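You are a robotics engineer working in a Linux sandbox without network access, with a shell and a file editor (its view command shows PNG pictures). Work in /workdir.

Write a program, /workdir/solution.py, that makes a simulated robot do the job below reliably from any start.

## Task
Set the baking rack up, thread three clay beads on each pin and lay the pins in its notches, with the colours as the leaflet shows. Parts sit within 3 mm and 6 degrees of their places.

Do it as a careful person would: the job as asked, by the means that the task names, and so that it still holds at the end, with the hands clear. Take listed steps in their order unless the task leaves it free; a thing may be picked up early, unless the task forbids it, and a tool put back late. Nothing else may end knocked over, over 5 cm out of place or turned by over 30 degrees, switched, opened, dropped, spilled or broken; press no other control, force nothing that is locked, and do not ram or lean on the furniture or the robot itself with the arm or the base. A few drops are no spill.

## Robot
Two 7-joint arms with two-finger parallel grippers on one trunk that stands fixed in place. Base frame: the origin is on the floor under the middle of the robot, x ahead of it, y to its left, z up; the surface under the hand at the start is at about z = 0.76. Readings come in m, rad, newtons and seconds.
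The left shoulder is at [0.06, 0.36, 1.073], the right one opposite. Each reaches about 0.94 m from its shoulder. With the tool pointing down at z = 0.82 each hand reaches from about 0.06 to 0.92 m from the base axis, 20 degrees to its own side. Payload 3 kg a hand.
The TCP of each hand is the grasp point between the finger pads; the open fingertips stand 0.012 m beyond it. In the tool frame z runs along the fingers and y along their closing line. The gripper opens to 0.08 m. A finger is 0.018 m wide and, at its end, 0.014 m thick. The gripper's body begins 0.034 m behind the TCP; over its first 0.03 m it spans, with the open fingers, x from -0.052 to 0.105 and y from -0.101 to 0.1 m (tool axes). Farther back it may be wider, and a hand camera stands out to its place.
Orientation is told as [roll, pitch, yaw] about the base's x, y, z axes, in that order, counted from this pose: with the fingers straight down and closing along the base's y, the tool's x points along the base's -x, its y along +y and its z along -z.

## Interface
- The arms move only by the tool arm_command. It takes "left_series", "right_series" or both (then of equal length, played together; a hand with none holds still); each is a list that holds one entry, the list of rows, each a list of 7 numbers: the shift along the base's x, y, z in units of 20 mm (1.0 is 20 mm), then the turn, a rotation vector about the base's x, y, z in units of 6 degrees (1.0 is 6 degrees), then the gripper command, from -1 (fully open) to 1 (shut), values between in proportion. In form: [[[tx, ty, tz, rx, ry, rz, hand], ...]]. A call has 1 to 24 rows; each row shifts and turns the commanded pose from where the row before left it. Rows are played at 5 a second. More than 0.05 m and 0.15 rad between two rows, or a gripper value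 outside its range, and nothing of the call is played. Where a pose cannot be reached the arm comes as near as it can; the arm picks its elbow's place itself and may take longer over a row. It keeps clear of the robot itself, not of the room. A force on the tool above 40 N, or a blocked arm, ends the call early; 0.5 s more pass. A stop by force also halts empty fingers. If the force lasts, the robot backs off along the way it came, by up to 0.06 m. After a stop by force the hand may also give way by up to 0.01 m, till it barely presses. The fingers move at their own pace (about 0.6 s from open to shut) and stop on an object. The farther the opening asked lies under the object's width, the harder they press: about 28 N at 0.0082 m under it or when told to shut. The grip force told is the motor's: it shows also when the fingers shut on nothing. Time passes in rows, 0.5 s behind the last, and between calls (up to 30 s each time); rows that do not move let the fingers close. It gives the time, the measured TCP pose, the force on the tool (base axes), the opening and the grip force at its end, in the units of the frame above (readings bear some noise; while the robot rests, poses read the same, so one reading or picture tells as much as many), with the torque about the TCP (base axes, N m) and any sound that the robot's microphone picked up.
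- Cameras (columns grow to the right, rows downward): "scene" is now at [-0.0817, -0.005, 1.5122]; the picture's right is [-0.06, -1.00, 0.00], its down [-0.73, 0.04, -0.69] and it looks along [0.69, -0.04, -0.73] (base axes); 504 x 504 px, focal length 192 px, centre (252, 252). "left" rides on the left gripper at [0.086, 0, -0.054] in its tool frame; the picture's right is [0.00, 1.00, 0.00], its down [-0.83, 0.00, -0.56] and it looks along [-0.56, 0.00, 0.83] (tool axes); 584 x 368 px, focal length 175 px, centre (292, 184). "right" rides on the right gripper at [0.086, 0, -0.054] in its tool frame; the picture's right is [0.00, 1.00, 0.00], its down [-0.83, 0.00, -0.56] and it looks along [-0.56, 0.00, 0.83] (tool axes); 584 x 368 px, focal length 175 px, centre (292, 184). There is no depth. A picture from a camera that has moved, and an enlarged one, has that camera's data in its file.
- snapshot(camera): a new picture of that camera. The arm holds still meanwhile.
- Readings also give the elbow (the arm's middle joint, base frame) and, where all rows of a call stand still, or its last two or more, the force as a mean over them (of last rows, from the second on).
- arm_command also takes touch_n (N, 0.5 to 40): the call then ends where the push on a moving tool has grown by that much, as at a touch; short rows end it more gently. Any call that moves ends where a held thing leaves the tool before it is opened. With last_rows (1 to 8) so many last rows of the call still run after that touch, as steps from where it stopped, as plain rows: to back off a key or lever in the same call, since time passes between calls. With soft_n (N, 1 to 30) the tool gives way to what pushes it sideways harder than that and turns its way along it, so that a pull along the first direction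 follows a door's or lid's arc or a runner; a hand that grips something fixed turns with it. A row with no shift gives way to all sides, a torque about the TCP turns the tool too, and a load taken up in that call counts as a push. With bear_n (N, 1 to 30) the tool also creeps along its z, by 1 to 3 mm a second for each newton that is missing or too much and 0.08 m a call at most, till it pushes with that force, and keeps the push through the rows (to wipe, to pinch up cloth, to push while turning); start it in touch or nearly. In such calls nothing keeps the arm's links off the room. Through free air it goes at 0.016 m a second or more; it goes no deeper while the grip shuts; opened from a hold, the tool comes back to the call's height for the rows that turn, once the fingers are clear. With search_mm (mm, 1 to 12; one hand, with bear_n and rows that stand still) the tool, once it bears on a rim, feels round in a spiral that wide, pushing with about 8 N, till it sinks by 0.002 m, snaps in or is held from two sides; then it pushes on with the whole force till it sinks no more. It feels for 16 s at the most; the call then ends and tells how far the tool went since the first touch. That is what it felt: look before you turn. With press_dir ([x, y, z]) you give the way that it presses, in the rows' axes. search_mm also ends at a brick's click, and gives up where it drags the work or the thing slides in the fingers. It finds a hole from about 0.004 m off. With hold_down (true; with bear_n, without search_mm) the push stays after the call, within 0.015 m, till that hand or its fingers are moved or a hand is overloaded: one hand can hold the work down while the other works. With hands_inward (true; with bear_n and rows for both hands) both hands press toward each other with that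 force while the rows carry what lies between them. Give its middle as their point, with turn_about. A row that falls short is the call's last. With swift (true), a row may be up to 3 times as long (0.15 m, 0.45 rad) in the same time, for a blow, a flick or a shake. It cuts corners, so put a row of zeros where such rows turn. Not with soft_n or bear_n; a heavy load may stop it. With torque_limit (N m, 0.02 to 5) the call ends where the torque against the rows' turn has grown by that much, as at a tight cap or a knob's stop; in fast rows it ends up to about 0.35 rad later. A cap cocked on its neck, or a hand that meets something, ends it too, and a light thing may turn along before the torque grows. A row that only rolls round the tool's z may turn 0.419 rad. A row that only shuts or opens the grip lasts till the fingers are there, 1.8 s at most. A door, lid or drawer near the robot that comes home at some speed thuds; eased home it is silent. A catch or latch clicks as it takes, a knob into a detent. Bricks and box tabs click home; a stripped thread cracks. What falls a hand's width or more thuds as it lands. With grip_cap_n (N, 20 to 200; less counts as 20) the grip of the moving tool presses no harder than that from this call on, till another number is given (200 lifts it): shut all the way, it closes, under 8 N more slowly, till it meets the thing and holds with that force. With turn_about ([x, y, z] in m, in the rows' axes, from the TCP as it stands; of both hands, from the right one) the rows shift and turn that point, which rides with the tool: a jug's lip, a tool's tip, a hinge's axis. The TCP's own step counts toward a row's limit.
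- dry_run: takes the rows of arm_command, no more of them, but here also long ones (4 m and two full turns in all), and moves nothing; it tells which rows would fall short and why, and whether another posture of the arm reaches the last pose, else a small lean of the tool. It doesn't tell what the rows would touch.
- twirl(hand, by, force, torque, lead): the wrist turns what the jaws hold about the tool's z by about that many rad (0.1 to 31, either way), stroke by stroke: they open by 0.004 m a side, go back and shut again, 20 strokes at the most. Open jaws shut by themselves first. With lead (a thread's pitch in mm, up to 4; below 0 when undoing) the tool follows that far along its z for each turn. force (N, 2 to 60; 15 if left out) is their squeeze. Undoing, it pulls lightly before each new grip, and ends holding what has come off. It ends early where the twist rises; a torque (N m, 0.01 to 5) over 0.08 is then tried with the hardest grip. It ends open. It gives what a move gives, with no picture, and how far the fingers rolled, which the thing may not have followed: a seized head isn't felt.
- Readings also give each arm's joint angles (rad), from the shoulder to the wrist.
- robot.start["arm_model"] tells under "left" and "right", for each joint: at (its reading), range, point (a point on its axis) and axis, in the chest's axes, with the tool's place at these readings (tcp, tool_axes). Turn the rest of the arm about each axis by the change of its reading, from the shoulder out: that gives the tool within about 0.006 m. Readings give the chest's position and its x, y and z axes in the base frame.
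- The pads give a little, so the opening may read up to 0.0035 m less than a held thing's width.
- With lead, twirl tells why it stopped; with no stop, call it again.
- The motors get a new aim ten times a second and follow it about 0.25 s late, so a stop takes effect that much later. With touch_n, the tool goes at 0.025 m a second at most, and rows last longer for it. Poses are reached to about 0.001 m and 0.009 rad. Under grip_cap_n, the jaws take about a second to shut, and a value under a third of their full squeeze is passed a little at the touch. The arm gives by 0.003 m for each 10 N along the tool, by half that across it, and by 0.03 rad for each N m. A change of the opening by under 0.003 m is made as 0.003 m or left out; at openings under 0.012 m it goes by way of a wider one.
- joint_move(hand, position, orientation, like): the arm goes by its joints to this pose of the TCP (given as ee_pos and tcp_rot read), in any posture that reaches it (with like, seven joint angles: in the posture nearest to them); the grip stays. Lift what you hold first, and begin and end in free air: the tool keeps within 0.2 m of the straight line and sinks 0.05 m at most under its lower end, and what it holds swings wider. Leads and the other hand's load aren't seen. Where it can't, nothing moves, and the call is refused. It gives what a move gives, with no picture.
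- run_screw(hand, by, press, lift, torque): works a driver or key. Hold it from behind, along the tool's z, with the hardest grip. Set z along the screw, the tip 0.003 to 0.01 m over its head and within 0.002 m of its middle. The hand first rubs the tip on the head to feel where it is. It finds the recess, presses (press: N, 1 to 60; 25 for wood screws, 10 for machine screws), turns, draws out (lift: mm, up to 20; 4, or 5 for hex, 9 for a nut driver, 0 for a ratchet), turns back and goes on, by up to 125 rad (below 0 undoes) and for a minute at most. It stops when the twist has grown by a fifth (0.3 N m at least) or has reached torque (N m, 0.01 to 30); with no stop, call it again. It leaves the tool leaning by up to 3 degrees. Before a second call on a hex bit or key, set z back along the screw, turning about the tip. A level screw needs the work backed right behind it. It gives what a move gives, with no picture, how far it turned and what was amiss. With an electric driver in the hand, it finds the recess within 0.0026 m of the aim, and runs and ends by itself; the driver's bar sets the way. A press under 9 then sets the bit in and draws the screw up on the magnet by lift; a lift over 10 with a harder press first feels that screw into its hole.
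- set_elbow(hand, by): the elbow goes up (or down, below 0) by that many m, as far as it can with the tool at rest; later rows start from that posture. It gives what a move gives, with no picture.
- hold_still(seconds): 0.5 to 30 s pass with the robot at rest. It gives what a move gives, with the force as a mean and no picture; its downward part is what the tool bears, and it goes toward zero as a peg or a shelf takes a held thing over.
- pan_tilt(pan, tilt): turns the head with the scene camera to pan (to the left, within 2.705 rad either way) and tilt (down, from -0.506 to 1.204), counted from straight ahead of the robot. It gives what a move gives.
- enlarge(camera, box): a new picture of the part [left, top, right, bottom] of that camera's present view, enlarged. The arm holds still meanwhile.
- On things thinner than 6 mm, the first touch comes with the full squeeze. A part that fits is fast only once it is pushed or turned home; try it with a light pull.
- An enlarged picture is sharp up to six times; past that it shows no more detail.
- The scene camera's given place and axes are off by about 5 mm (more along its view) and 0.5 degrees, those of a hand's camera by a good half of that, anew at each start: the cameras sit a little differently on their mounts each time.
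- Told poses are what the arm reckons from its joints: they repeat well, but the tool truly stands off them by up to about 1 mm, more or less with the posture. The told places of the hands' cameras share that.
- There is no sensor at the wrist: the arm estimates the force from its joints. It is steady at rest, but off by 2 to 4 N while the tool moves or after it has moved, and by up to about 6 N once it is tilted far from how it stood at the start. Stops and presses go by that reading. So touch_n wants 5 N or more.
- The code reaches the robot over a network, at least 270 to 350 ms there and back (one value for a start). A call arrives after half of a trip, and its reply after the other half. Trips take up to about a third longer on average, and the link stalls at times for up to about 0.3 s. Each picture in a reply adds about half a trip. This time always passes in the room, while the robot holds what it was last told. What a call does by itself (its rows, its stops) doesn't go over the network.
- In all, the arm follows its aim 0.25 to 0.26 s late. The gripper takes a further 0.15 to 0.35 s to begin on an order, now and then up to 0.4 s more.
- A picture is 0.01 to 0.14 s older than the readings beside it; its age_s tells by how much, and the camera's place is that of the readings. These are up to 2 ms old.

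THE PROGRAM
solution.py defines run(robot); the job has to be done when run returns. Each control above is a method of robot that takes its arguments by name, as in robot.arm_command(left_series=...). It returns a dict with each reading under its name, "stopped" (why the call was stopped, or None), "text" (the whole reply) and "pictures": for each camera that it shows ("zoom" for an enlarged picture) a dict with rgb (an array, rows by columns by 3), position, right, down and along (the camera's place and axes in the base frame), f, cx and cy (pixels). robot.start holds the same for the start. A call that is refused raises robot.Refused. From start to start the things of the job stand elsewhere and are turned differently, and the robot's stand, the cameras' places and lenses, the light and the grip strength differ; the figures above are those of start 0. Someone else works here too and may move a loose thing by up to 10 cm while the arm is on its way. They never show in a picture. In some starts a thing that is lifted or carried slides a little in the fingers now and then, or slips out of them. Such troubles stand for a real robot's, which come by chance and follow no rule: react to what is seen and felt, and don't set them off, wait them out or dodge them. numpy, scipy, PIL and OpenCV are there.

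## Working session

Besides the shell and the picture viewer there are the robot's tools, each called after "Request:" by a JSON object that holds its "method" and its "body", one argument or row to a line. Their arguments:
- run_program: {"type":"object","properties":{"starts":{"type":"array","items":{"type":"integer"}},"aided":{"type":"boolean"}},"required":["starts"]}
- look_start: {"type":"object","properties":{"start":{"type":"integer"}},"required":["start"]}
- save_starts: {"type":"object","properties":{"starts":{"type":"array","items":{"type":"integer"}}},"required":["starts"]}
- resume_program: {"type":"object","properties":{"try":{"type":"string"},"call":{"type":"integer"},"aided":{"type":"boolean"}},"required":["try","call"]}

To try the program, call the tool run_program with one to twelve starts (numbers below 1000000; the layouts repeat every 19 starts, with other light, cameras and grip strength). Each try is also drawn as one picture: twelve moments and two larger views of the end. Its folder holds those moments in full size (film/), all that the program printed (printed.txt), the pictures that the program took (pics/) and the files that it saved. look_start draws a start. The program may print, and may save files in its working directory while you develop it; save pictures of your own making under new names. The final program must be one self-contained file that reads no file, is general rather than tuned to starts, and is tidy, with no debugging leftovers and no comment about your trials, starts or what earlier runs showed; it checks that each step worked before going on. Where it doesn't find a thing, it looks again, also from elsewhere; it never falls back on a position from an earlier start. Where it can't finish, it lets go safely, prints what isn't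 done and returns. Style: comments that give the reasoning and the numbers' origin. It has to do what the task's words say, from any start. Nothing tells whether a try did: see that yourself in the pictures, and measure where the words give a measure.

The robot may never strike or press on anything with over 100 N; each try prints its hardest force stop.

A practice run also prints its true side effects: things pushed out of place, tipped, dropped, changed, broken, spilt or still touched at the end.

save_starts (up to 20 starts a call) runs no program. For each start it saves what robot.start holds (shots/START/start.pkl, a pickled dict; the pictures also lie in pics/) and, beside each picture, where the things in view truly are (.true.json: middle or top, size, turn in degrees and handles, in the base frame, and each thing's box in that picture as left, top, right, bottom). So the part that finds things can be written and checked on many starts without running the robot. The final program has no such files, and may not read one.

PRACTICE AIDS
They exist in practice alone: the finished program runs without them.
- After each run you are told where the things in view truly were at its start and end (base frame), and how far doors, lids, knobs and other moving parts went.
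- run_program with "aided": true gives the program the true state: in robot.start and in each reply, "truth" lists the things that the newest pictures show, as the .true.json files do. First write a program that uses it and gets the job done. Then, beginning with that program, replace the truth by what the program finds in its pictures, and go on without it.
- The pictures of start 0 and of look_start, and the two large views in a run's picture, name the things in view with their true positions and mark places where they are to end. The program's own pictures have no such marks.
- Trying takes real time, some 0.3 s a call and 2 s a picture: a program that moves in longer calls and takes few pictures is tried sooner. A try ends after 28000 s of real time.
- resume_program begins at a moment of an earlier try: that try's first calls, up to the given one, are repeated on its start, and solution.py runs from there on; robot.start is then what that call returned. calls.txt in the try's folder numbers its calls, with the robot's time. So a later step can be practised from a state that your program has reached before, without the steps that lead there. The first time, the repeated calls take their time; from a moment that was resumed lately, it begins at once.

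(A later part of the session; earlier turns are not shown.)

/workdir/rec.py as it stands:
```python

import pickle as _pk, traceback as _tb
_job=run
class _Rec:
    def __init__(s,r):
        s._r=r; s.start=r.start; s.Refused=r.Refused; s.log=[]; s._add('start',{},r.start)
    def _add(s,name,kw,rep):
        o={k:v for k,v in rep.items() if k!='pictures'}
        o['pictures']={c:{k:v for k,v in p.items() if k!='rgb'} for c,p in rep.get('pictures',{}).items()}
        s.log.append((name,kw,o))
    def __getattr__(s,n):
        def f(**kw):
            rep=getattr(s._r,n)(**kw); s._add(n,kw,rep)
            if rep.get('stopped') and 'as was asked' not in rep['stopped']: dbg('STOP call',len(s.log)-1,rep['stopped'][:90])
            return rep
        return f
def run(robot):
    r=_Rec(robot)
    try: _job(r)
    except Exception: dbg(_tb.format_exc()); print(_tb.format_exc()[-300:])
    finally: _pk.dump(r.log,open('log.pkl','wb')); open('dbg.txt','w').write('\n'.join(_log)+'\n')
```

```bash
cd /workdir && ls && wc -l src/*.py && cat mk.sh && cat src/a_arm.py
```

```text
__pycache__
cal.pkl
cal2.pkl
dev.py
ed.py
lib0.py
mk.sh
mont.py
pic.py
pics
rec.py
runs
shots
sim.py
solution.py
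src
src_v1
src_v2
start0
t1.py
t2.py
t_board.py
t_cal.py
t_col.py
t_fing.py
t_fing2.py
t_fing3.py
t_ik.py
t_leaf.py
t_log.py
t_m.py
t_m2.py
t_m3.py
t_shape.py
t_survey.py
t_truth.py
tab.py
v
x_ins.py
x_jm.py
x_side.py
x_survey.py
x_thread.py
    7 src/0_dbg.py
  282 src/a_arm.py
  179 src/b_cam.py
   53 src/c_kit.py
  145 src/d_plan.py
   72 src/e_eye.py
  341 src/f_see.py
  315 src/g_job.py
  538 src/h_job.py
 1932 total
#!/bin/sh
cat src/[0a-h]_*.py "$@" rec.py > solution.py
import itertools
from collections import namedtuple

import cv2
import numpy as np
from scipy import ndimage
from scipy.optimize import least_squares, linear_sum_assignment
from scipy.spatial.transform import Rotation

MM = 0.001
DEG = np.pi / 180
UP = np.array([0.0, 0.0, 1.0])


class Trouble(Exception):
    """A step did not work; the caller looks again and retries."""


class NoRoute(Trouble):
    """A hand cannot get to a pose, and has not set out for it."""


def vec(*values):
    return np.array(values, float)


def unit(v):
    return v / np.linalg.norm(v, axis=-1, keepdims=True)


def turn(rotvec):
    return cv2.Rodrigues(np.asarray(rotvec, float))[0]


def turn_between(a, b):
    """Rotation vector that takes orientation a to orientation b."""
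    return Rotation.from_matrix(b @ a.T).as_rotvec()


def wrap(angle, period=2 * np.pi):
    return (angle + period / 2) % period - period / 2


def heading(v):
    return float(np.arctan2(v[1], v[0]))


def level(yaw):
    return vec(np.cos(yaw), np.sin(yaw), 0)


# ---------------------------------------------------------------------------
# Arms
# ---------------------------------------------------------------------------

TOOL_DOWN = np.diag([-1.0, 1.0, -1.0])
FULL_OPENING = 80 * MM


class Pose(namedtuple("Pose", "p yaw tilt")):
    """A tool pose whose closing line is level, which is all this job needs.

    The camera sits behind the tool and faces along yaw.  A positive tilt
    raises the camera and leans the wrist away from it.  Yaw is not wrapped,
    since it stands for a definite winding of the last joint.
    """

    @property
    def R(self):
        return turn(UP * self.yaw) @ turn(vec(0, self.tilt, 0)) @ TOOL_DOWN

    def moved(self, shift):
        return self._replace(p=self.p + shift)

    def at_height(self, z):
        return self._replace(p=vec(self.p[0], self.p[1], z))


def between(a, b, step, turn_step):
    """Poses from a (left out) to b, no farther apart than the given steps."""
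    swing = np.hypot(b.yaw - a.yaw, b.tilt - a.tilt)
    n = int(max(1, np.ceil(np.linalg.norm(b.p - a.p) / step), np.ceil(swing / turn_step)))
    return [Pose(*(x + (y - x) * k / n for x, y in zip(a, b))) for k in range(1, n + 1)]


class Kinematics:
    """The arm model that the robot tells, used to judge poses before moving."""

    def __init__(self, model, chest):
        self.rest = np.array(model["at"])
        self.low, self.high = np.array(model["range"]).T
        self.points = np.array(model["point"]) + chest
        self.axes = unit(np.array(model["axis"]))
        self.tcp = np.array(model["tcp"]) + chest
        self.tool = np.array(model["tool_axes"]).T
        self.shoulder = self.points[0]
        # Parked, the hand is high up beside its shoulder, out of the other arm's way.
        bearing = 75 * DEG * np.sign(self.shoulder[1])
        self.parked = Pose(self.shoulder + 0.33 * level(bearing) + 0.08 * UP, bearing, 0.0)

    def forward(self, q):
        R, t = np.eye(3), np.zeros(3)
        points, axes = [], []
        for point, axis, angle in zip(self.points, self.axes, q - self.rest):
            points.append(R @ point + t)
            axes.append(R @ axis)
            R = R @ turn(axis * angle)
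            t = points[-1] - R @ point
        return R @ self.tcp + t, R @ self.tool, np.array(points), np.array(axes)

    def bearing(self, p):
        return heading(p - self.shoulder)

    def yaws(self, p, step, through=0.0):
        """The yaws, a step apart, to which the last joint can wind at p."""
        sign = np.sign(self.axes[6, 2])
        low, high = sorted(self.bearing(p) + sign * vec(self.low[6], self.high[6]))
        first = np.ceil((low - 0.5 - through) / step)
        return np.arange(through + first * step, high + 0.5, step)

    def solve(self, pose):
        """Elbow-up joint angles for a pose, or None where there are none."""
        R = pose.R
        if np.linalg.norm(pose.p - 0.207 * R[:, 2] - self.shoulder) > 0.81:
            return None
        bearing = self.bearing(pose.p)
        q = vec(bearing * self.axes[0, 2], 0.4, 0, 1.6, 0, 1.1,
                (pose.yaw - bearing) * np.sign(self.axes[6, 2]))
        for _ in range(40):
            p, now, points, axes = self.forward(q)
            # The seventh equation keeps the upper arm untwisted: elbow up.
            miss = np.r_[pose.p - p, 0.3 * cv2.Rodrigues(R @ now.T)[0].ravel(), -0.05 * q[2]]
            if np.abs(miss[:6]).max() < 0.3 * MM:
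                return q
            J = np.vstack([np.cross(axes, p - points).T, 0.3 * axes.T, 0.05 * np.eye(7)[2]])
            dq = np.linalg.solve(J.T @ J + 2e-4 * np.eye(7), J.T @ miss)
            q = q + dq * min(1, 0.5 / np.abs(dq).max())
        return None

    def ease(self, pose):
        """How far (rad) the pose keeps all joints from their ends; below 0 out of reach."""
        # The robot keeps hand and wrist about this far from its own column, and farther from the other arm.
        mirror = vec(1, -1, 1)
        columns = np.array([self.shoulder, self.shoulder * mirror, self.parked.p * mirror])
        tool = np.array([pose.p, pose.p - 0.207 * pose.R[:, 2]])
        if (np.linalg.norm((tool[:, None] - columns)[..., :2], axis=2) < vec(0.22, 0.29, 0.29)).any():
            return -1.0
        q = self.solve(pose)
        if q is None:
            return -1.0
        room = np.minimum(q - self.low, self.high - q)
        # The arm is fully stretched with the elbow at 0.47 rad, before its stop.
        room[3] = min(q[3] - 0.47, self.high[3] - q[3])
        return float(room.min())


class Arm:
    """Moves one hand and keeps track of its commanded pose and its readings."""

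    def __init__(self, robot, name, readings):
        self.robot, self.name, self.readings = robot, name, readings
        self.kinematics = Kinematics(robot.start["arm_model"][name],
                                     np.array(robot.start["chest position"]))
        self.opening = FULL_OPENING
        self.pose = Pose(self.p, 0.0, 0.0)
        self.resync()

    @property
    def p(self):
        return np.array(self.readings[self.name + "_ee_pos"])

    @property
    def R(self):
        return Rotation.from_euler("xyz", self.readings[self.name + "_tcp_rot"]).as_matrix() @ TOOL_DOWN

    @property
    def width(self):
        return self.readings[self.name + "_gripper_width"]

    @property
    def holds(self):
        # The thinnest part, a pin, reads 3.5 mm between the pads.
        return self.opening == 0 and self.width > 1.5 * MM

    @property
    def force(self):
        return np.array(self.readings[self.name + "_wrist_force"])

    def resync(self):
        """Take the measured pose for the commanded one, as the robot does after a stop."""
        R = self.R
        yaw = self.pose.yaw + wrap(heading(R[:, 1]) - np.pi / 2 - self.pose.yaw)
        tilt = np.arctan2(-R[:, 2] @ level(yaw), -R[2, 2])
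        self.pose = Pose(self.p, yaw, float(tilt))
        self.aim = self.p, R

    def rows(self, poses):
        p, R = self.aim
        hand = 1 - 2 * self.opening / FULL_OPENING
        rows = []
        for pose in poses:
            rows.append(np.r_[(pose.p - p) / 0.02, turn_between(R, pose.R) / (6 * DEG), hand].tolist())
            p, R = pose.p, pose.R
        return {self.name + "_series": [rows]}

    def play(self, poses, **options):
        """Play one row for each pose.  Returns why the robot stopped, or None."""
        for first in range(0, len(poses), 24):
            chunk = poses[first:first + 24]
            reply = self.robot.arm_command(**self.rows(chunk), **options)
            self.readings.update(reply)
            self.pose, self.aim = chunk[-1], (chunk[-1].p, chunk[-1].R)
            if reply["stopped"]:
                self.resync()
            if self.opening == 0 and not self.holds:
                raise Trouble(f"the {self.name} hand's fingers are empty")
            if reply["stopped"]:
                return reply["stopped"]
        return None

    def path(self, goals, step, turn_step=0.13):
        poses = [self.pose]
        for goal in goals:
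            poses += between(poses[-1], goal, step, turn_step)
        return poses[1:]

    def move(self, *goals, step=40 * MM, turn_step=0.13):
        """Move through free air; anything else than arriving is trouble."""
        # A last row that stands still lets the arm settle before it is read; a long move may need more.
        for poses in self.path(goals + goals[-1:], step, turn_step), goals[-1:] * 4:
            stopped = self.play(poses)
            if stopped:
                raise Trouble(f"the {self.name} hand stopped: {stopped}")
            if (np.linalg.norm(self.p - self.pose.p) < 3 * MM
                    and np.linalg.norm(turn_between(self.R, self.pose.R)) < 2 * DEG):
                return
        self.resync()
        raise Trouble(f"the {self.name} hand does not reach its pose")

    def can_follow(self, goals):
        """Whether the robot, which also keeps clear of itself, can move through these poses."""
        reply = self.robot.dry_run(**self.rows(self.path(goals, 0.25, 0.7)[:24]))
        if "would fall short" in reply["text"]: dbg('  dry', reply["text"][:110])
        return "would fall short" not in reply["text"]

    @property
    def twisted(self):
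        """Over many moves the elbow drifts aside, while all plans count on its being up."""
        planned = self.kinematics.solve(self.pose)
        return planned is not None and np.abs(self.readings[self.name + "_joint angles"] - planned).max() > 1.0

    def untwist(self):
        """Take the planned posture at the present pose; the hand swings, so it has to be far from everything."""
        orientation = Rotation.from_matrix(self.pose.R @ TOOL_DOWN).as_euler("xyz")
        dbg('  untwist', self.name, np.round(self.readings[self.name + "_joint angles"], 1))
        self.readings.update(self.robot.joint_move(hand=self.name, position=self.pose.p.tolist(),
                                                   orientation=orientation.tolist(),
                                                   like=self.kinematics.solve(self.pose).tolist()))
        self.resync()

    def settle(self, goal):
        """Arrive more exactly: a long move ends up to 1.5 mm off, which a short one can make good."""
        for _ in range(3):
            self.resync()
            self.move(goal, step=10 * MM, turn_step=0.05)
            if np.linalg.norm(self.p - goal.p) < 0.6 * MM:
                break

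    def feel(self, goal, step=2 * MM, touch=6):
        """Creep to a pose.  Returns whether the hand met something on the way."""
        return bool(self.play(self.path([goal], step, 0.02), touch_n=touch))

    def search(self):
        """Bear down on a rim and circle until the held part sinks in."""
        self.play([self.pose] * 2, bear_n=8, search_mm=4, press_dir=[0, 0, -1])
        self.resync()

    def grip(self, opening):
        """Set the fingers; the rows cover their delay and their travel."""
        self.opening = opening
        self.play([self.pose] * 2)
        return self.width
```

```bash
cd /workdir && cat src/b_cam.py src/c_kit.py src/d_plan.py src/e_eye.py
```

```text
# ---------------------------------------------------------------------------
# Pictures and edge fitting
# ---------------------------------------------------------------------------

class Frame(namedtuple("Frame", "origin yaw")):
    """A level frame on the desk: u to the right, v away from the front, w up."""

    @property
    def R(self):
        return turn(UP * self.yaw)

    def at(self, *local):
        """Base-frame place of local coordinates, given as an array or as u, v, w."""
        return self.origin + np.asarray(local[0] if len(local) == 1 else local, float) @ self.R.T

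    def local(self, points):
        return (points - self.origin) @ self.R

    def nudged(self, x):
        return Frame(self.origin + x[:3], self.yaw + x[3])


# Points of a model's edges as a picture shows them: their pixels, the pixel
# direction across the edge, the pixels to a metre there, and whether the
# channel rises (1) or falls (-1) across the edge, or does either (0).
Edges = namedtuple("Edges", "channel pixels across scale sign")


class View(namedtuple("View", "rgb position axes f centre")):
    """A picture with its pinhole camera; the axes are right, down and along."""

    @classmethod
    def of(cls, picture):
        axes = np.array([picture[k] for k in ("right", "down", "along")], float)
        return cls(np.asarray(picture["rgb"], np.float32), np.array(picture["position"], float),
                   axes, float(picture["f"]), vec(picture["cx"], picture["cy"]))

    def corrected(self, error):
        """The view with its camera shifted and turned in its own axes."""
        return self._replace(position=self.position + error[:3] @ self.axes,
                             axes=turn(error[3:]) @ self.axes)

    @property
    def size(self):
        return vec(self.rgb.shape[1], self.rgb.shape[0])

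    @property
    def brightness(self):
        """Relative to the whole picture, so that contrasts do not depend on the light."""
        return blur(self.rgb.mean(2) / np.float32(self.rgb.mean() + 10), 0.8)

    @property
    def colours(self):
        """Logarithmic, so that edges count alike in light and in shade."""
        return np.log(blur(self.rgb, 0.9) + np.float32(0.2 * self.rgb.mean() + 1))

    def depth(self, points):
        return np.maximum((points - self.position) @ self.axes[2], 1 * MM)

    def project(self, points):
        flat = (points - self.position) @ self.axes[:2].T
        return self.centre + self.f * flat / self.depth(points)[..., None]

    def ray(self, pixel):
        return unit(np.r_[(pixel - self.centre) / self.f, 1] @ self.axes)

    def on_plane(self, pixel, point, normal=UP):
        ray = self.ray(pixel)
        return self.position + ray * ((point - self.position) @ normal) / (ray @ normal)

    def shows(self, points, margin=2):
        pixels = self.project(points)
        return ((pixels > margin) & (pixels < self.size - margin)).all(-1)

    def edges(self, channel, points, outward, sign=0, along=None):
        """Edges at points; outward leads across them, along (if given) follows them."""
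        pixels = self.project(points)
        across = self.project(points + 0.1 * MM * outward) - pixels
        if along is not None:
            normal = (self.project(points + 0.1 * MM * along) - pixels)[:, ::-1] * vec(1, -1)
            across = normal * np.where((normal * across).sum(1) < 0, -1, 1)[:, None]
        return Edges(channel, pixels, unit(across + 1e-12), self.f / self.depth(points),
                     np.broadcast_to(sign, len(points)))


def sample(image, pixels):
    """Interpolated values at pixels; NaN outside the picture."""
    flat = (pixels.reshape(-1, pixels.shape[-2], 2) - 0.5).astype(np.float32)
    values = cv2.remap(image, flat[..., 0], flat[..., 1], cv2.INTER_LINEAR,
                       borderMode=cv2.BORDER_CONSTANT, borderValue=(np.nan,) * 4)
    return values.reshape(pixels.shape[:-1] + image.shape[2:])


def blur(image, sigma):
    return cv2.GaussianBlur(image, (0, 0), sigma)


def outline(corners, spacing, trim=0.1):
    """Points, outward normals and directions along a level anticlockwise polygon."""
    parts = []
    for a, b in zip(corners, np.roll(corners, -1, 0)):
        shares = np.linspace(trim, 1 - trim, max(3, int(np.linalg.norm(b - a) / spacing)))
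        along = np.tile(unit(b - a), (len(shares), 1))
        parts.append(np.stack([a + shares[:, None] * (b - a), np.cross(along, UP), along]))
    return np.concatenate(parts, 1)


def rectangle(u, v, w, half_u, half_v):
    return vec(u, v, w) + vec([-1, -1, 0], [1, -1, 0], [1, 1, 0], [-1, 1, 0]) * vec(half_u, half_v, 0)


def seek(edges, reach, step):
    """Pixel offset and contrast of the best edge within reach (m) across each point."""
    span = np.maximum(reach * edges.scale, 2.0)
    shares = np.linspace(-1, 1, 25)
    line = edges.pixels[:, None] + (span[:, None] * shares)[..., None] * edges.across[:, None]
    gap = np.maximum(span / 12, 1.2)[:, None, None] * edges.across[:, None]
    beside = 1.5 * edges.across[:, None, ::-1] * vec(1, -1)
    rise = sum(sample(edges.channel, line + gap + k * beside) - sample(edges.channel, line - gap + k * beside)
               for k in (-1, 0, 1)) / 3
    if rise.ndim == 3:
        rise = np.linalg.norm(rise, axis=2)
    rise = np.nan_to_num(np.where(edges.sign[:, None] == 0, np.abs(rise), edges.sign[:, None] * rise))
    peak = (rise[:, 1:-1] >= rise[:, :-2]) & (rise[:, 1:-1] >= rise[:, 2:])
    best = (np.where(peak, rise[:, 1:-1], 0) * np.exp(-shares[1:-1] ** 2)).argmax(1)
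    rows = np.arange(len(best))
    before, top, after = (rise[rows, best + k] for k in range(3))
    fine = np.clip((before - after) / np.minimum(2 * (before - 2 * top + after), -1e-9), -0.5, 0.5)
    return (best + fine - 11) / 12 * span, np.clip(top / step, 0, 1) * peak[rows, best]


def fit_edges(model, spread, reaches, step=0.12, start=None):
    """Fit parameters so that the model's edges lie on those in the pictures.

    model maps parameters to a list of Edges; spread is how far each parameter
    is expected to lie from 0.  Edges are sought within each reach in turn, and
    count fully from a contrast of step on.  Returns the parameters and, for
    each Edges, which of its points were met by an edge.
    """
    spread = np.asarray(spread, float)
    x = np.zeros(len(spread)) if start is None else np.array(start, float)

    def pixels(at):
        return np.concatenate([e.pixels for e in model(at)])

    for reach in reaches:
        edges = model(x)
        offset, contrast = np.concatenate([seek(e, reach, step) for e in edges], 1)
        here, across, scale = (np.concatenate([getattr(e, k) for e in edges])
                               for k in ("pixels", "across", "scale"))
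        J = np.stack([((pixels(x + 1e-3 * d) - here) * across).sum(1) * 1e3 for d in np.diag(spread)], 1)
        noise = np.maximum(reach * scale / 4, 0.5)
        change = np.zeros(len(x))
        for _ in range(6):
            miss = (offset - J @ change) / noise
            weight = (contrast / noise / (1 + miss ** 2)) ** 2
            change = np.linalg.solve(J.T @ (J * weight[:, None]) + np.eye(len(x)),
                                     J.T @ (weight * offset) - x / spread)
        x = x + change * spread
    met = (np.abs(miss) < 2) & (contrast > 0.4)
    return x, np.split(met, np.cumsum([len(e.pixels) for e in edges])[:-1])


def best_fit(model, spread, reaches, starts, step=0.3):
    """Fit from each start and keep the result that meets most edges.

    Returns the parameters and the share of the points met in each Edges.
    """
    fits = [fit_edges(model, spread, reaches, step, start) for start in starts]
    x, met = max(fits, key=lambda fit: np.concatenate(fit[1]).sum())
    return x, np.array([m.mean() for m in met])


def flatten(view, corner, column, row, shape):
    """The picture as it falls on a plane, sampled in steps of column and row from a corner."""
    j, i = np.mgrid[:shape[0], :shape[1]]
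    return sample(view.rgb, view.project(corner + i[..., None] * column + j[..., None] * row))


# ---------------------------------------------------------------------------
# The kit
# ---------------------------------------------------------------------------

# Sizes as measured on the kit and on the leaflet's view from above.  Places are
# in the board's frame, whose origin is the middle of the base's top face as the
# kit is laid out.  The base itself is loose and has a frame of its own.
TOLERANCE = 3 * MM
DESK_HEIGHT = 0.76
DESK, MAT = -23 * MM, -14 * MM
# Boxes: middle u and v, top w, half sizes in u and v.
BOARD = vec(0, -40, -14, 300, 150) * MM
BASE = vec(0, 0, 0, 60, 72) * MM
PIN_BLOCK = vec(-140, -25, 8, 18, 80) * MM
SIDE_HOLDER = vec(-235, -25, 0, 40, 70) * MM
BOARD_RIM = 4.4 * MM                # bare wood round the mat

SLOTS = 38.5 * MM, -38.5 * MM
SLOT_HALF = vec(3.25, 60.9) * MM
SLOT_DEPTH = 10 * MM
SIDE_HALF = vec(2.5, 60, 24) * MM
# A side's middle as it stands in the holder, and in the base.
SIDE_HOMES = vec([-215, -25, 14], [-255, -25, 14]) * MM
SIDE_SEATS = np.array([(u, 0, SIDE_HALF[2] - SLOT_DEPTH) for u in SLOTS])
NOTCHES = vec(40, 0, -40) * MM      # far, middle, near: the leaflet's order
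NOTCH_OUTLINE = vec([7.6, 24], [3.1, 16.5], [3.1, 10], [-3.1, 10], [-3.1, 16.5], [-7.6, 24]) * MM
# The part of a side's outline (v, w) that stands out of a slot, anticlockwise.
SIDE_OUTLINE = np.concatenate([vec([60, -10], [60, 24]) * MM, *(NOTCH_OUTLINE + (v, 0) for v in NOTCHES),
                               vec([-60, 24], [-60, -10]) * MM])
NOTCH_HEIGHT = 26.5 * MM            # of the axis of a pin that lies in a notch

PIN_LENGTH, PIN_RADIUS = 125 * MM, 2.5 * MM
PIN_FEET = vec([-140, 40, -10], [-140, -25, -10], [-140, -90, -10]) * MM
COLLAR_TOP = 29.5 * MM              # counted from the pin's foot

BEAD_RADIUS, BEAD_LENGTH = 11 * MM, 20 * MM
BEAD_SAG = 0.7 * MM                 # the hole is 1.4 mm wider than the pin
BEAD_PLACES = vec(-21, 0, 21) * MM  # along u, as the leaflet draws them
# Outlines of the round parts as (height, radius); a pin's tip is at height 0.
BEAD_PROFILE = np.array([(s, 11.1 - 3.6 * abs(s / 10) ** 2.5) for s in np.linspace(-10, 10, 41)]) * MM
TIP_PROFILE = vec([0, 1.3], [-1.6, 2.5]) * MM
COLLAR_PROFILE = vec([0, 7.5], [-2.3, 7.5]) * MM
BAND_HALF = 1.1 * MM                # half the width of the stripe round a bead's waist

# The leaflet is a card folded like a tent.  Its frame has its origin in the
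# middle of the view from above, which is drawn at a scale of 0.726.
LEAFLET_SLOPE = vec(0, np.cos(60 * DEG), np.sin(60 * DEG))
LEAFLET_SCALE = 0.726
LEAFLET_HOME = vec(112, 183, 35.5) * MM     # give or take 7 cm to the sides
LEAFLET_MIDDLE = vec(-127 * MM, 0, 0) + 87 * MM * LEAFLET_SLOPE
LEAFLET_HALF = vec(210, 153) * MM


# ---------------------------------------------------------------------------
# Clearance and routes
# ---------------------------------------------------------------------------

# The hand as boxes in the tool frame (x, y and z ranges in mm), measured in
# pictures that one hand's camera took of the other hand.
HAND_BOXES = MM * np.array([
    [[-19, 19], [-103, 103], [-160, -34]],    # body, with the cable and grip above it
    [[-32, 32], [-32, 32], [-113, -88]],      # flange
    [[-53, -19], [-22, 22], [-85, -45]],      # box opposite the camera
    [[19, 75], [-8, 8], [-100, -70]],         # camera stalk
    [[72, 107], [-14, 14], [-86, -50]],       # camera
    [[-45, 45], [-32, 32], [-260, -113]],     # wrist, as a cross of two boxes
    [[-32, 32], [-45, 45], [-260, -113]],
    [[-75, 75], [-75, 75], [-280, -150]],     # wrist joints, wherever they stand
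])
FINGER_BOXES = MM * np.array([
    [[-9, 9], [0, 15], [-8, 12]],             # tip, with y counted from the pad
    [[-10.5, 10.5], [4, 26], [-34, -8]],      # shank
])
AMPLE_GAP = 12 * MM     # several times the error of any place that was measured
LEAST_EASE = 0.08       # rad left to each joint's end, since the robot picks its own elbow


def finger_boxes(opening):
    finger = FINGER_BOXES + vec(0, opening / 2, 0)[:, None]
    mirrored = finger.copy()
    mirrored[:, 1] = -finger[:, 1, ::-1]
    return np.concatenate([finger, mirrored])


def box_points(boxes, spacing):
    """A grid of points through each box."""
    return np.concatenate([np.stack(np.meshgrid(*(np.linspace(a, b, 2 + int((b - a) / spacing)) for a, b in box)),
                                    -1).reshape(-1, 3) for box in boxes])


# Only the parts of the hand below the wrist can come near the floor.
HAND_POINTS = box_points(HAND_BOXES[:5].clip(-90 * MM), 15 * MM)


def balls(points, radius):
    points = np.reshape(points, (-1, 3))
    return np.c_[points, np.full(len(points), radius)]


def sheet(centre, half_a, half_b, spacing):
    """A grid of points over a rectangle given by its middle and half edges."""
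    a, b = (np.linspace(-1, 1, 2 + int(2 * np.linalg.norm(h) / spacing)) for h in (half_a, half_b))
    return centre + a[:, None, None] * half_a + b[None, :, None] * half_b


def within(box, local, margin=0.0):
    return (np.abs(local[..., :2] - box[:2]) < box[3:] + margin).all(-1)


class Room:
    """What the hands have to keep clear of: named clouds of balls, and the floor under them."""

    def __init__(self, board):
        self.board = self.base = board
        self.things = {}
        self.mishaps = []   # the arms and poses at which the present step has gone wrong

    def floor(self, points, margin=3 * MM):
        """The height of the desk, the board or the block at points, or a margin beside them."""
        on_board, on_base = self.board.local(points), self.base.local(points)
        height = DESK
        for box, local in (BOARD, on_board), (PIN_BLOCK, on_board), (SIDE_HOLDER, on_board), (BASE, on_base):
            height = np.where(within(box, local, margin), box[2], height)
        return self.board.origin[2] + height

    def gap(self, poses, opening, without=(), load=None):
        """Least gap between the hand (with its load, as boxes) and the things at any pose."""
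        things = np.concatenate([b for name, b in self.things.items() if name not in without])
        fingers, load = finger_boxes(opening), np.zeros((0, 3, 2)) if load is None else load
        boxes = np.concatenate([HAND_BOXES, fingers, load])
        middles, halves = boxes.mean(2), np.diff(boxes)[..., 0] / 2
        body = np.concatenate([HAND_POINTS] + [box_points([box], 1) for box in load])
        tips = box_points(fingers, 5 * MM)
        least = 20 * MM

        def over_floor(points):
            low = points[points[:, 2] < self.board.origin[2] + PIN_BLOCK[2] + least]
            return (low[:, 2] - self.floor(low)).min(initial=least)

        for pose in poses:
            R = pose.R
            # The fingertips are meant to come close to the floor; they only must not touch it.
            if over_floor(pose.p + tips @ R.T) < 0.8 * MM:
                return -1.0
            least = over_floor(pose.p + body @ R.T).clip(max=least)
            local = (things[:, :3] - pose.p) @ R
            near = (np.abs(local[:, :2]).max(1) < 0.15) & (local[:, 2] < 0.17)
            if near.any():
                outside = np.abs(local[near, None] - middles) - halves
                distance = np.linalg.norm(np.maximum(outside, 0), axis=2) + np.minimum(outside.max(2), 0)
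                least = min(least, (distance - things[near, 3:]).min())
            if least < 0:
                break
        return float(least)

    def rate(self, arm, pose, opening, without=(), load=None, least=1.5 * MM):
        """How good it is to come straight down to a pose: up to 2, or None if it cannot be done."""
        if self.gap([pose], opening, without, load) < least:
            return None
        top = pose.at_height(max(pose.p[2], self.board.origin[2] + PIN_LENGTH + 30 * MM))
        ease = arm.kinematics.ease(pose)
        if ease < LEAST_EASE:
            return None
        gap = self.gap([pose] + between(pose, top, 12 * MM, 1), opening, without, load)
        ease = min(ease, arm.kinematics.ease(top))
        if gap < least or ease < LEAST_EASE:
            return None
        rating = min(gap / AMPLE_GAP, 1) + min(ease / 0.4, 1)
        # What has gone wrong is not tried the same way again while there is another way.
        for failed, where in self.mishaps:
            if failed is arm:
                alike = np.linalg.norm((where.p - pose.p)[:2]) < 40 * MM and abs(where.yaw - pose.yaw) < 25 * DEG
                rating *= 0.6 if alike else 0.93
        return rating

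    def route(self, arm, goal, load=None):
        """Waypoints up, across and down to a goal, as low and direct as is safe."""
        start, kinematics = arm.pose, arm.kinematics
        opening = max(arm.opening, arm.width)
        # A tilted tool cannot swing round at full stretch, nor close to the
        # shoulder: the detour turns it at a comfortable distance.
        bearings = [kinematics.bearing(pose.p) for pose in (start, goal)]
        middle = kinematics.shoulder + 0.5 * level(np.mean(bearings))
        detour = [Pose(middle, pose.yaw + np.mean(bearings) - bearing, pose.tilt)
                  for pose, bearing in zip((start, goal), bearings)]
        for rise in (0, 0.155, 0.2, 0.26, 0.34):
            for vias in ([], detour) if rise else ([],):
                z = self.board.origin[2] + rise
                way = [pose.at_height(max(pose.p[2], z)) for pose in [start, goal]]
                way[1:1] = [via.at_height(max(z, (start.p[2] + goal.p[2]) / 2)) for via in vias]
                poses = way[:1] + [p for a, b in zip(way, way[1:]) for p in between(a, b, 25 * MM, 0.2)]
                if (self.gap(poses, opening, load=load) >= AMPLE_GAP
                        and all(kinematics.ease(pose) > 0.03 for pose in poses[2::2])
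                        and arm.can_follow(way + [goal])):
                    return way + [goal]
        raise NoRoute(f"the {arm.name} hand has no clear route")


# ---------------------------------------------------------------------------
# Hand cameras
# ---------------------------------------------------------------------------

CAMERA_MOUNT = vec(86, 0, -54) * MM
CAMERA_AXES = unit(vec([0, 1, 0], [-0.83, 0, -0.56], [-0.56, 0, 0.83]))
# The middle of the part of the view that the fingers leave free, in tool axes.
CLEAR_SIGHT = turn(vec(0, -18 * DEG, 0)) @ UP
# Edges of a black finger pad as the camera sees them: start, end and outward
# direction, with y counted from the pad's face.  Measured with cameras that
# were calibrated from ten views of the rack's base.
PAD_EDGES = np.array([
    [[10.9, 8.15, -7], [10.9, 8.15, 8], [0, 1, 0]],
    [[10.9, 6.8, -7], [-5.5, 6.8, -7], [0, 1, 0]],
    [[10.9, 8.15, 8], [10.9, 2, 8], [0, 0, 1]],
    [[-5.5, 6.8, -7], [-5.5, 2, -7], [-1, 0, 0]],
]) * MM


class Eye:
    """A hand's camera, placed by the hand's own readings."""

    def __init__(self, arm):
        self.arm = arm
        self.full = View.of(arm.robot.start["pictures"][arm.name])
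        self.error, self.grey = np.zeros(6), np.ones(3, np.float32)

    def placed(self, view):
        R = self.arm.R
        return View(view.rgb / self.grey, self.arm.p + R @ CAMERA_MOUNT, CAMERA_AXES @ R.T,
                    view.f, view.centre).corrected(self.error)

    def look(self, points, radius=0.0):
        """An enlarged picture of the points and what lies within radius of them."""
        wide = self.placed(self.full)
        points = np.reshape(points, (-1, 3))
        reach = (1.3 * radius * wide.f / wide.depth(points))[:, None]
        pixels = np.clip(wide.project(points), 0, wide.size)
        low, high = (pixels - reach).min(0), (pixels + reach).max(0)
        # Enlarging more than six times shows nothing more.
        half = wide.size / 2 * np.clip(((high - low) / wide.size).max(), 1 / 6, 0.99)
        middle = np.clip((low + high) / 2, half, wide.size - half)
        box = np.r_[middle - half, middle + half].astype(int).tolist()
        reply = self.arm.robot.enlarge(camera=self.arm.name, box=box)
        return self.placed(View.of(reply["pictures"]["zoom"]))

    def calibrate(self):
        """Find how the camera really sits from its open fingers.  Returns whether that worked.

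        The mount is off by some millimetres.  The fingers are what has to meet
        the parts, so they make the best reference.  They also serve as a grey
        card, which makes the colours of the two cameras comparable.
        """
        self.error, self.grey = np.zeros(6), np.ones(3, np.float32)
        edges = PAD_EDGES.copy()
        edges[:, :2, 1] += self.arm.width / 2
        a, b, outward = np.concatenate([edges, edges * vec(1, -1, 1)]).transpose(1, 0, 2) @ self.arm.R.T
        shares = np.linspace(0.12, 0.88, 12)[:, None, None]
        points = (self.arm.p + a + shares * (b - a)).reshape(-1, 3)
        outward, along = (np.tile(unit(d), (len(shares), 1)) for d in (outward, b - a))
        view = self.look(points, 10 * MM)
        channel = np.log(view.brightness + 0.05)
        error, (met,) = fit_edges(lambda x: [view.corrected(x).edges(channel, points, outward, 1, along)],
                                  [3 * MM] * 3 + [0.3 * DEG] * 3, vec(8, 6, 4, 2, 1, 0.5, 0.5) * MM, step=0.3)
        if met.mean() < 0.8:
            return False
        plastic = [(10.9 * MM, sign * (self.arm.width / 2 + 10.5 * MM), z * MM) for sign in (-1, 1) for z in range(-4, 6)]
        grey = np.nanmedian(sample(view.rgb, view.corrected(error).project(self.arm.p + plastic @ self.arm.R.T)), 0)
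        self.error, self.grey = error, grey / grey.mean()
        return True
```

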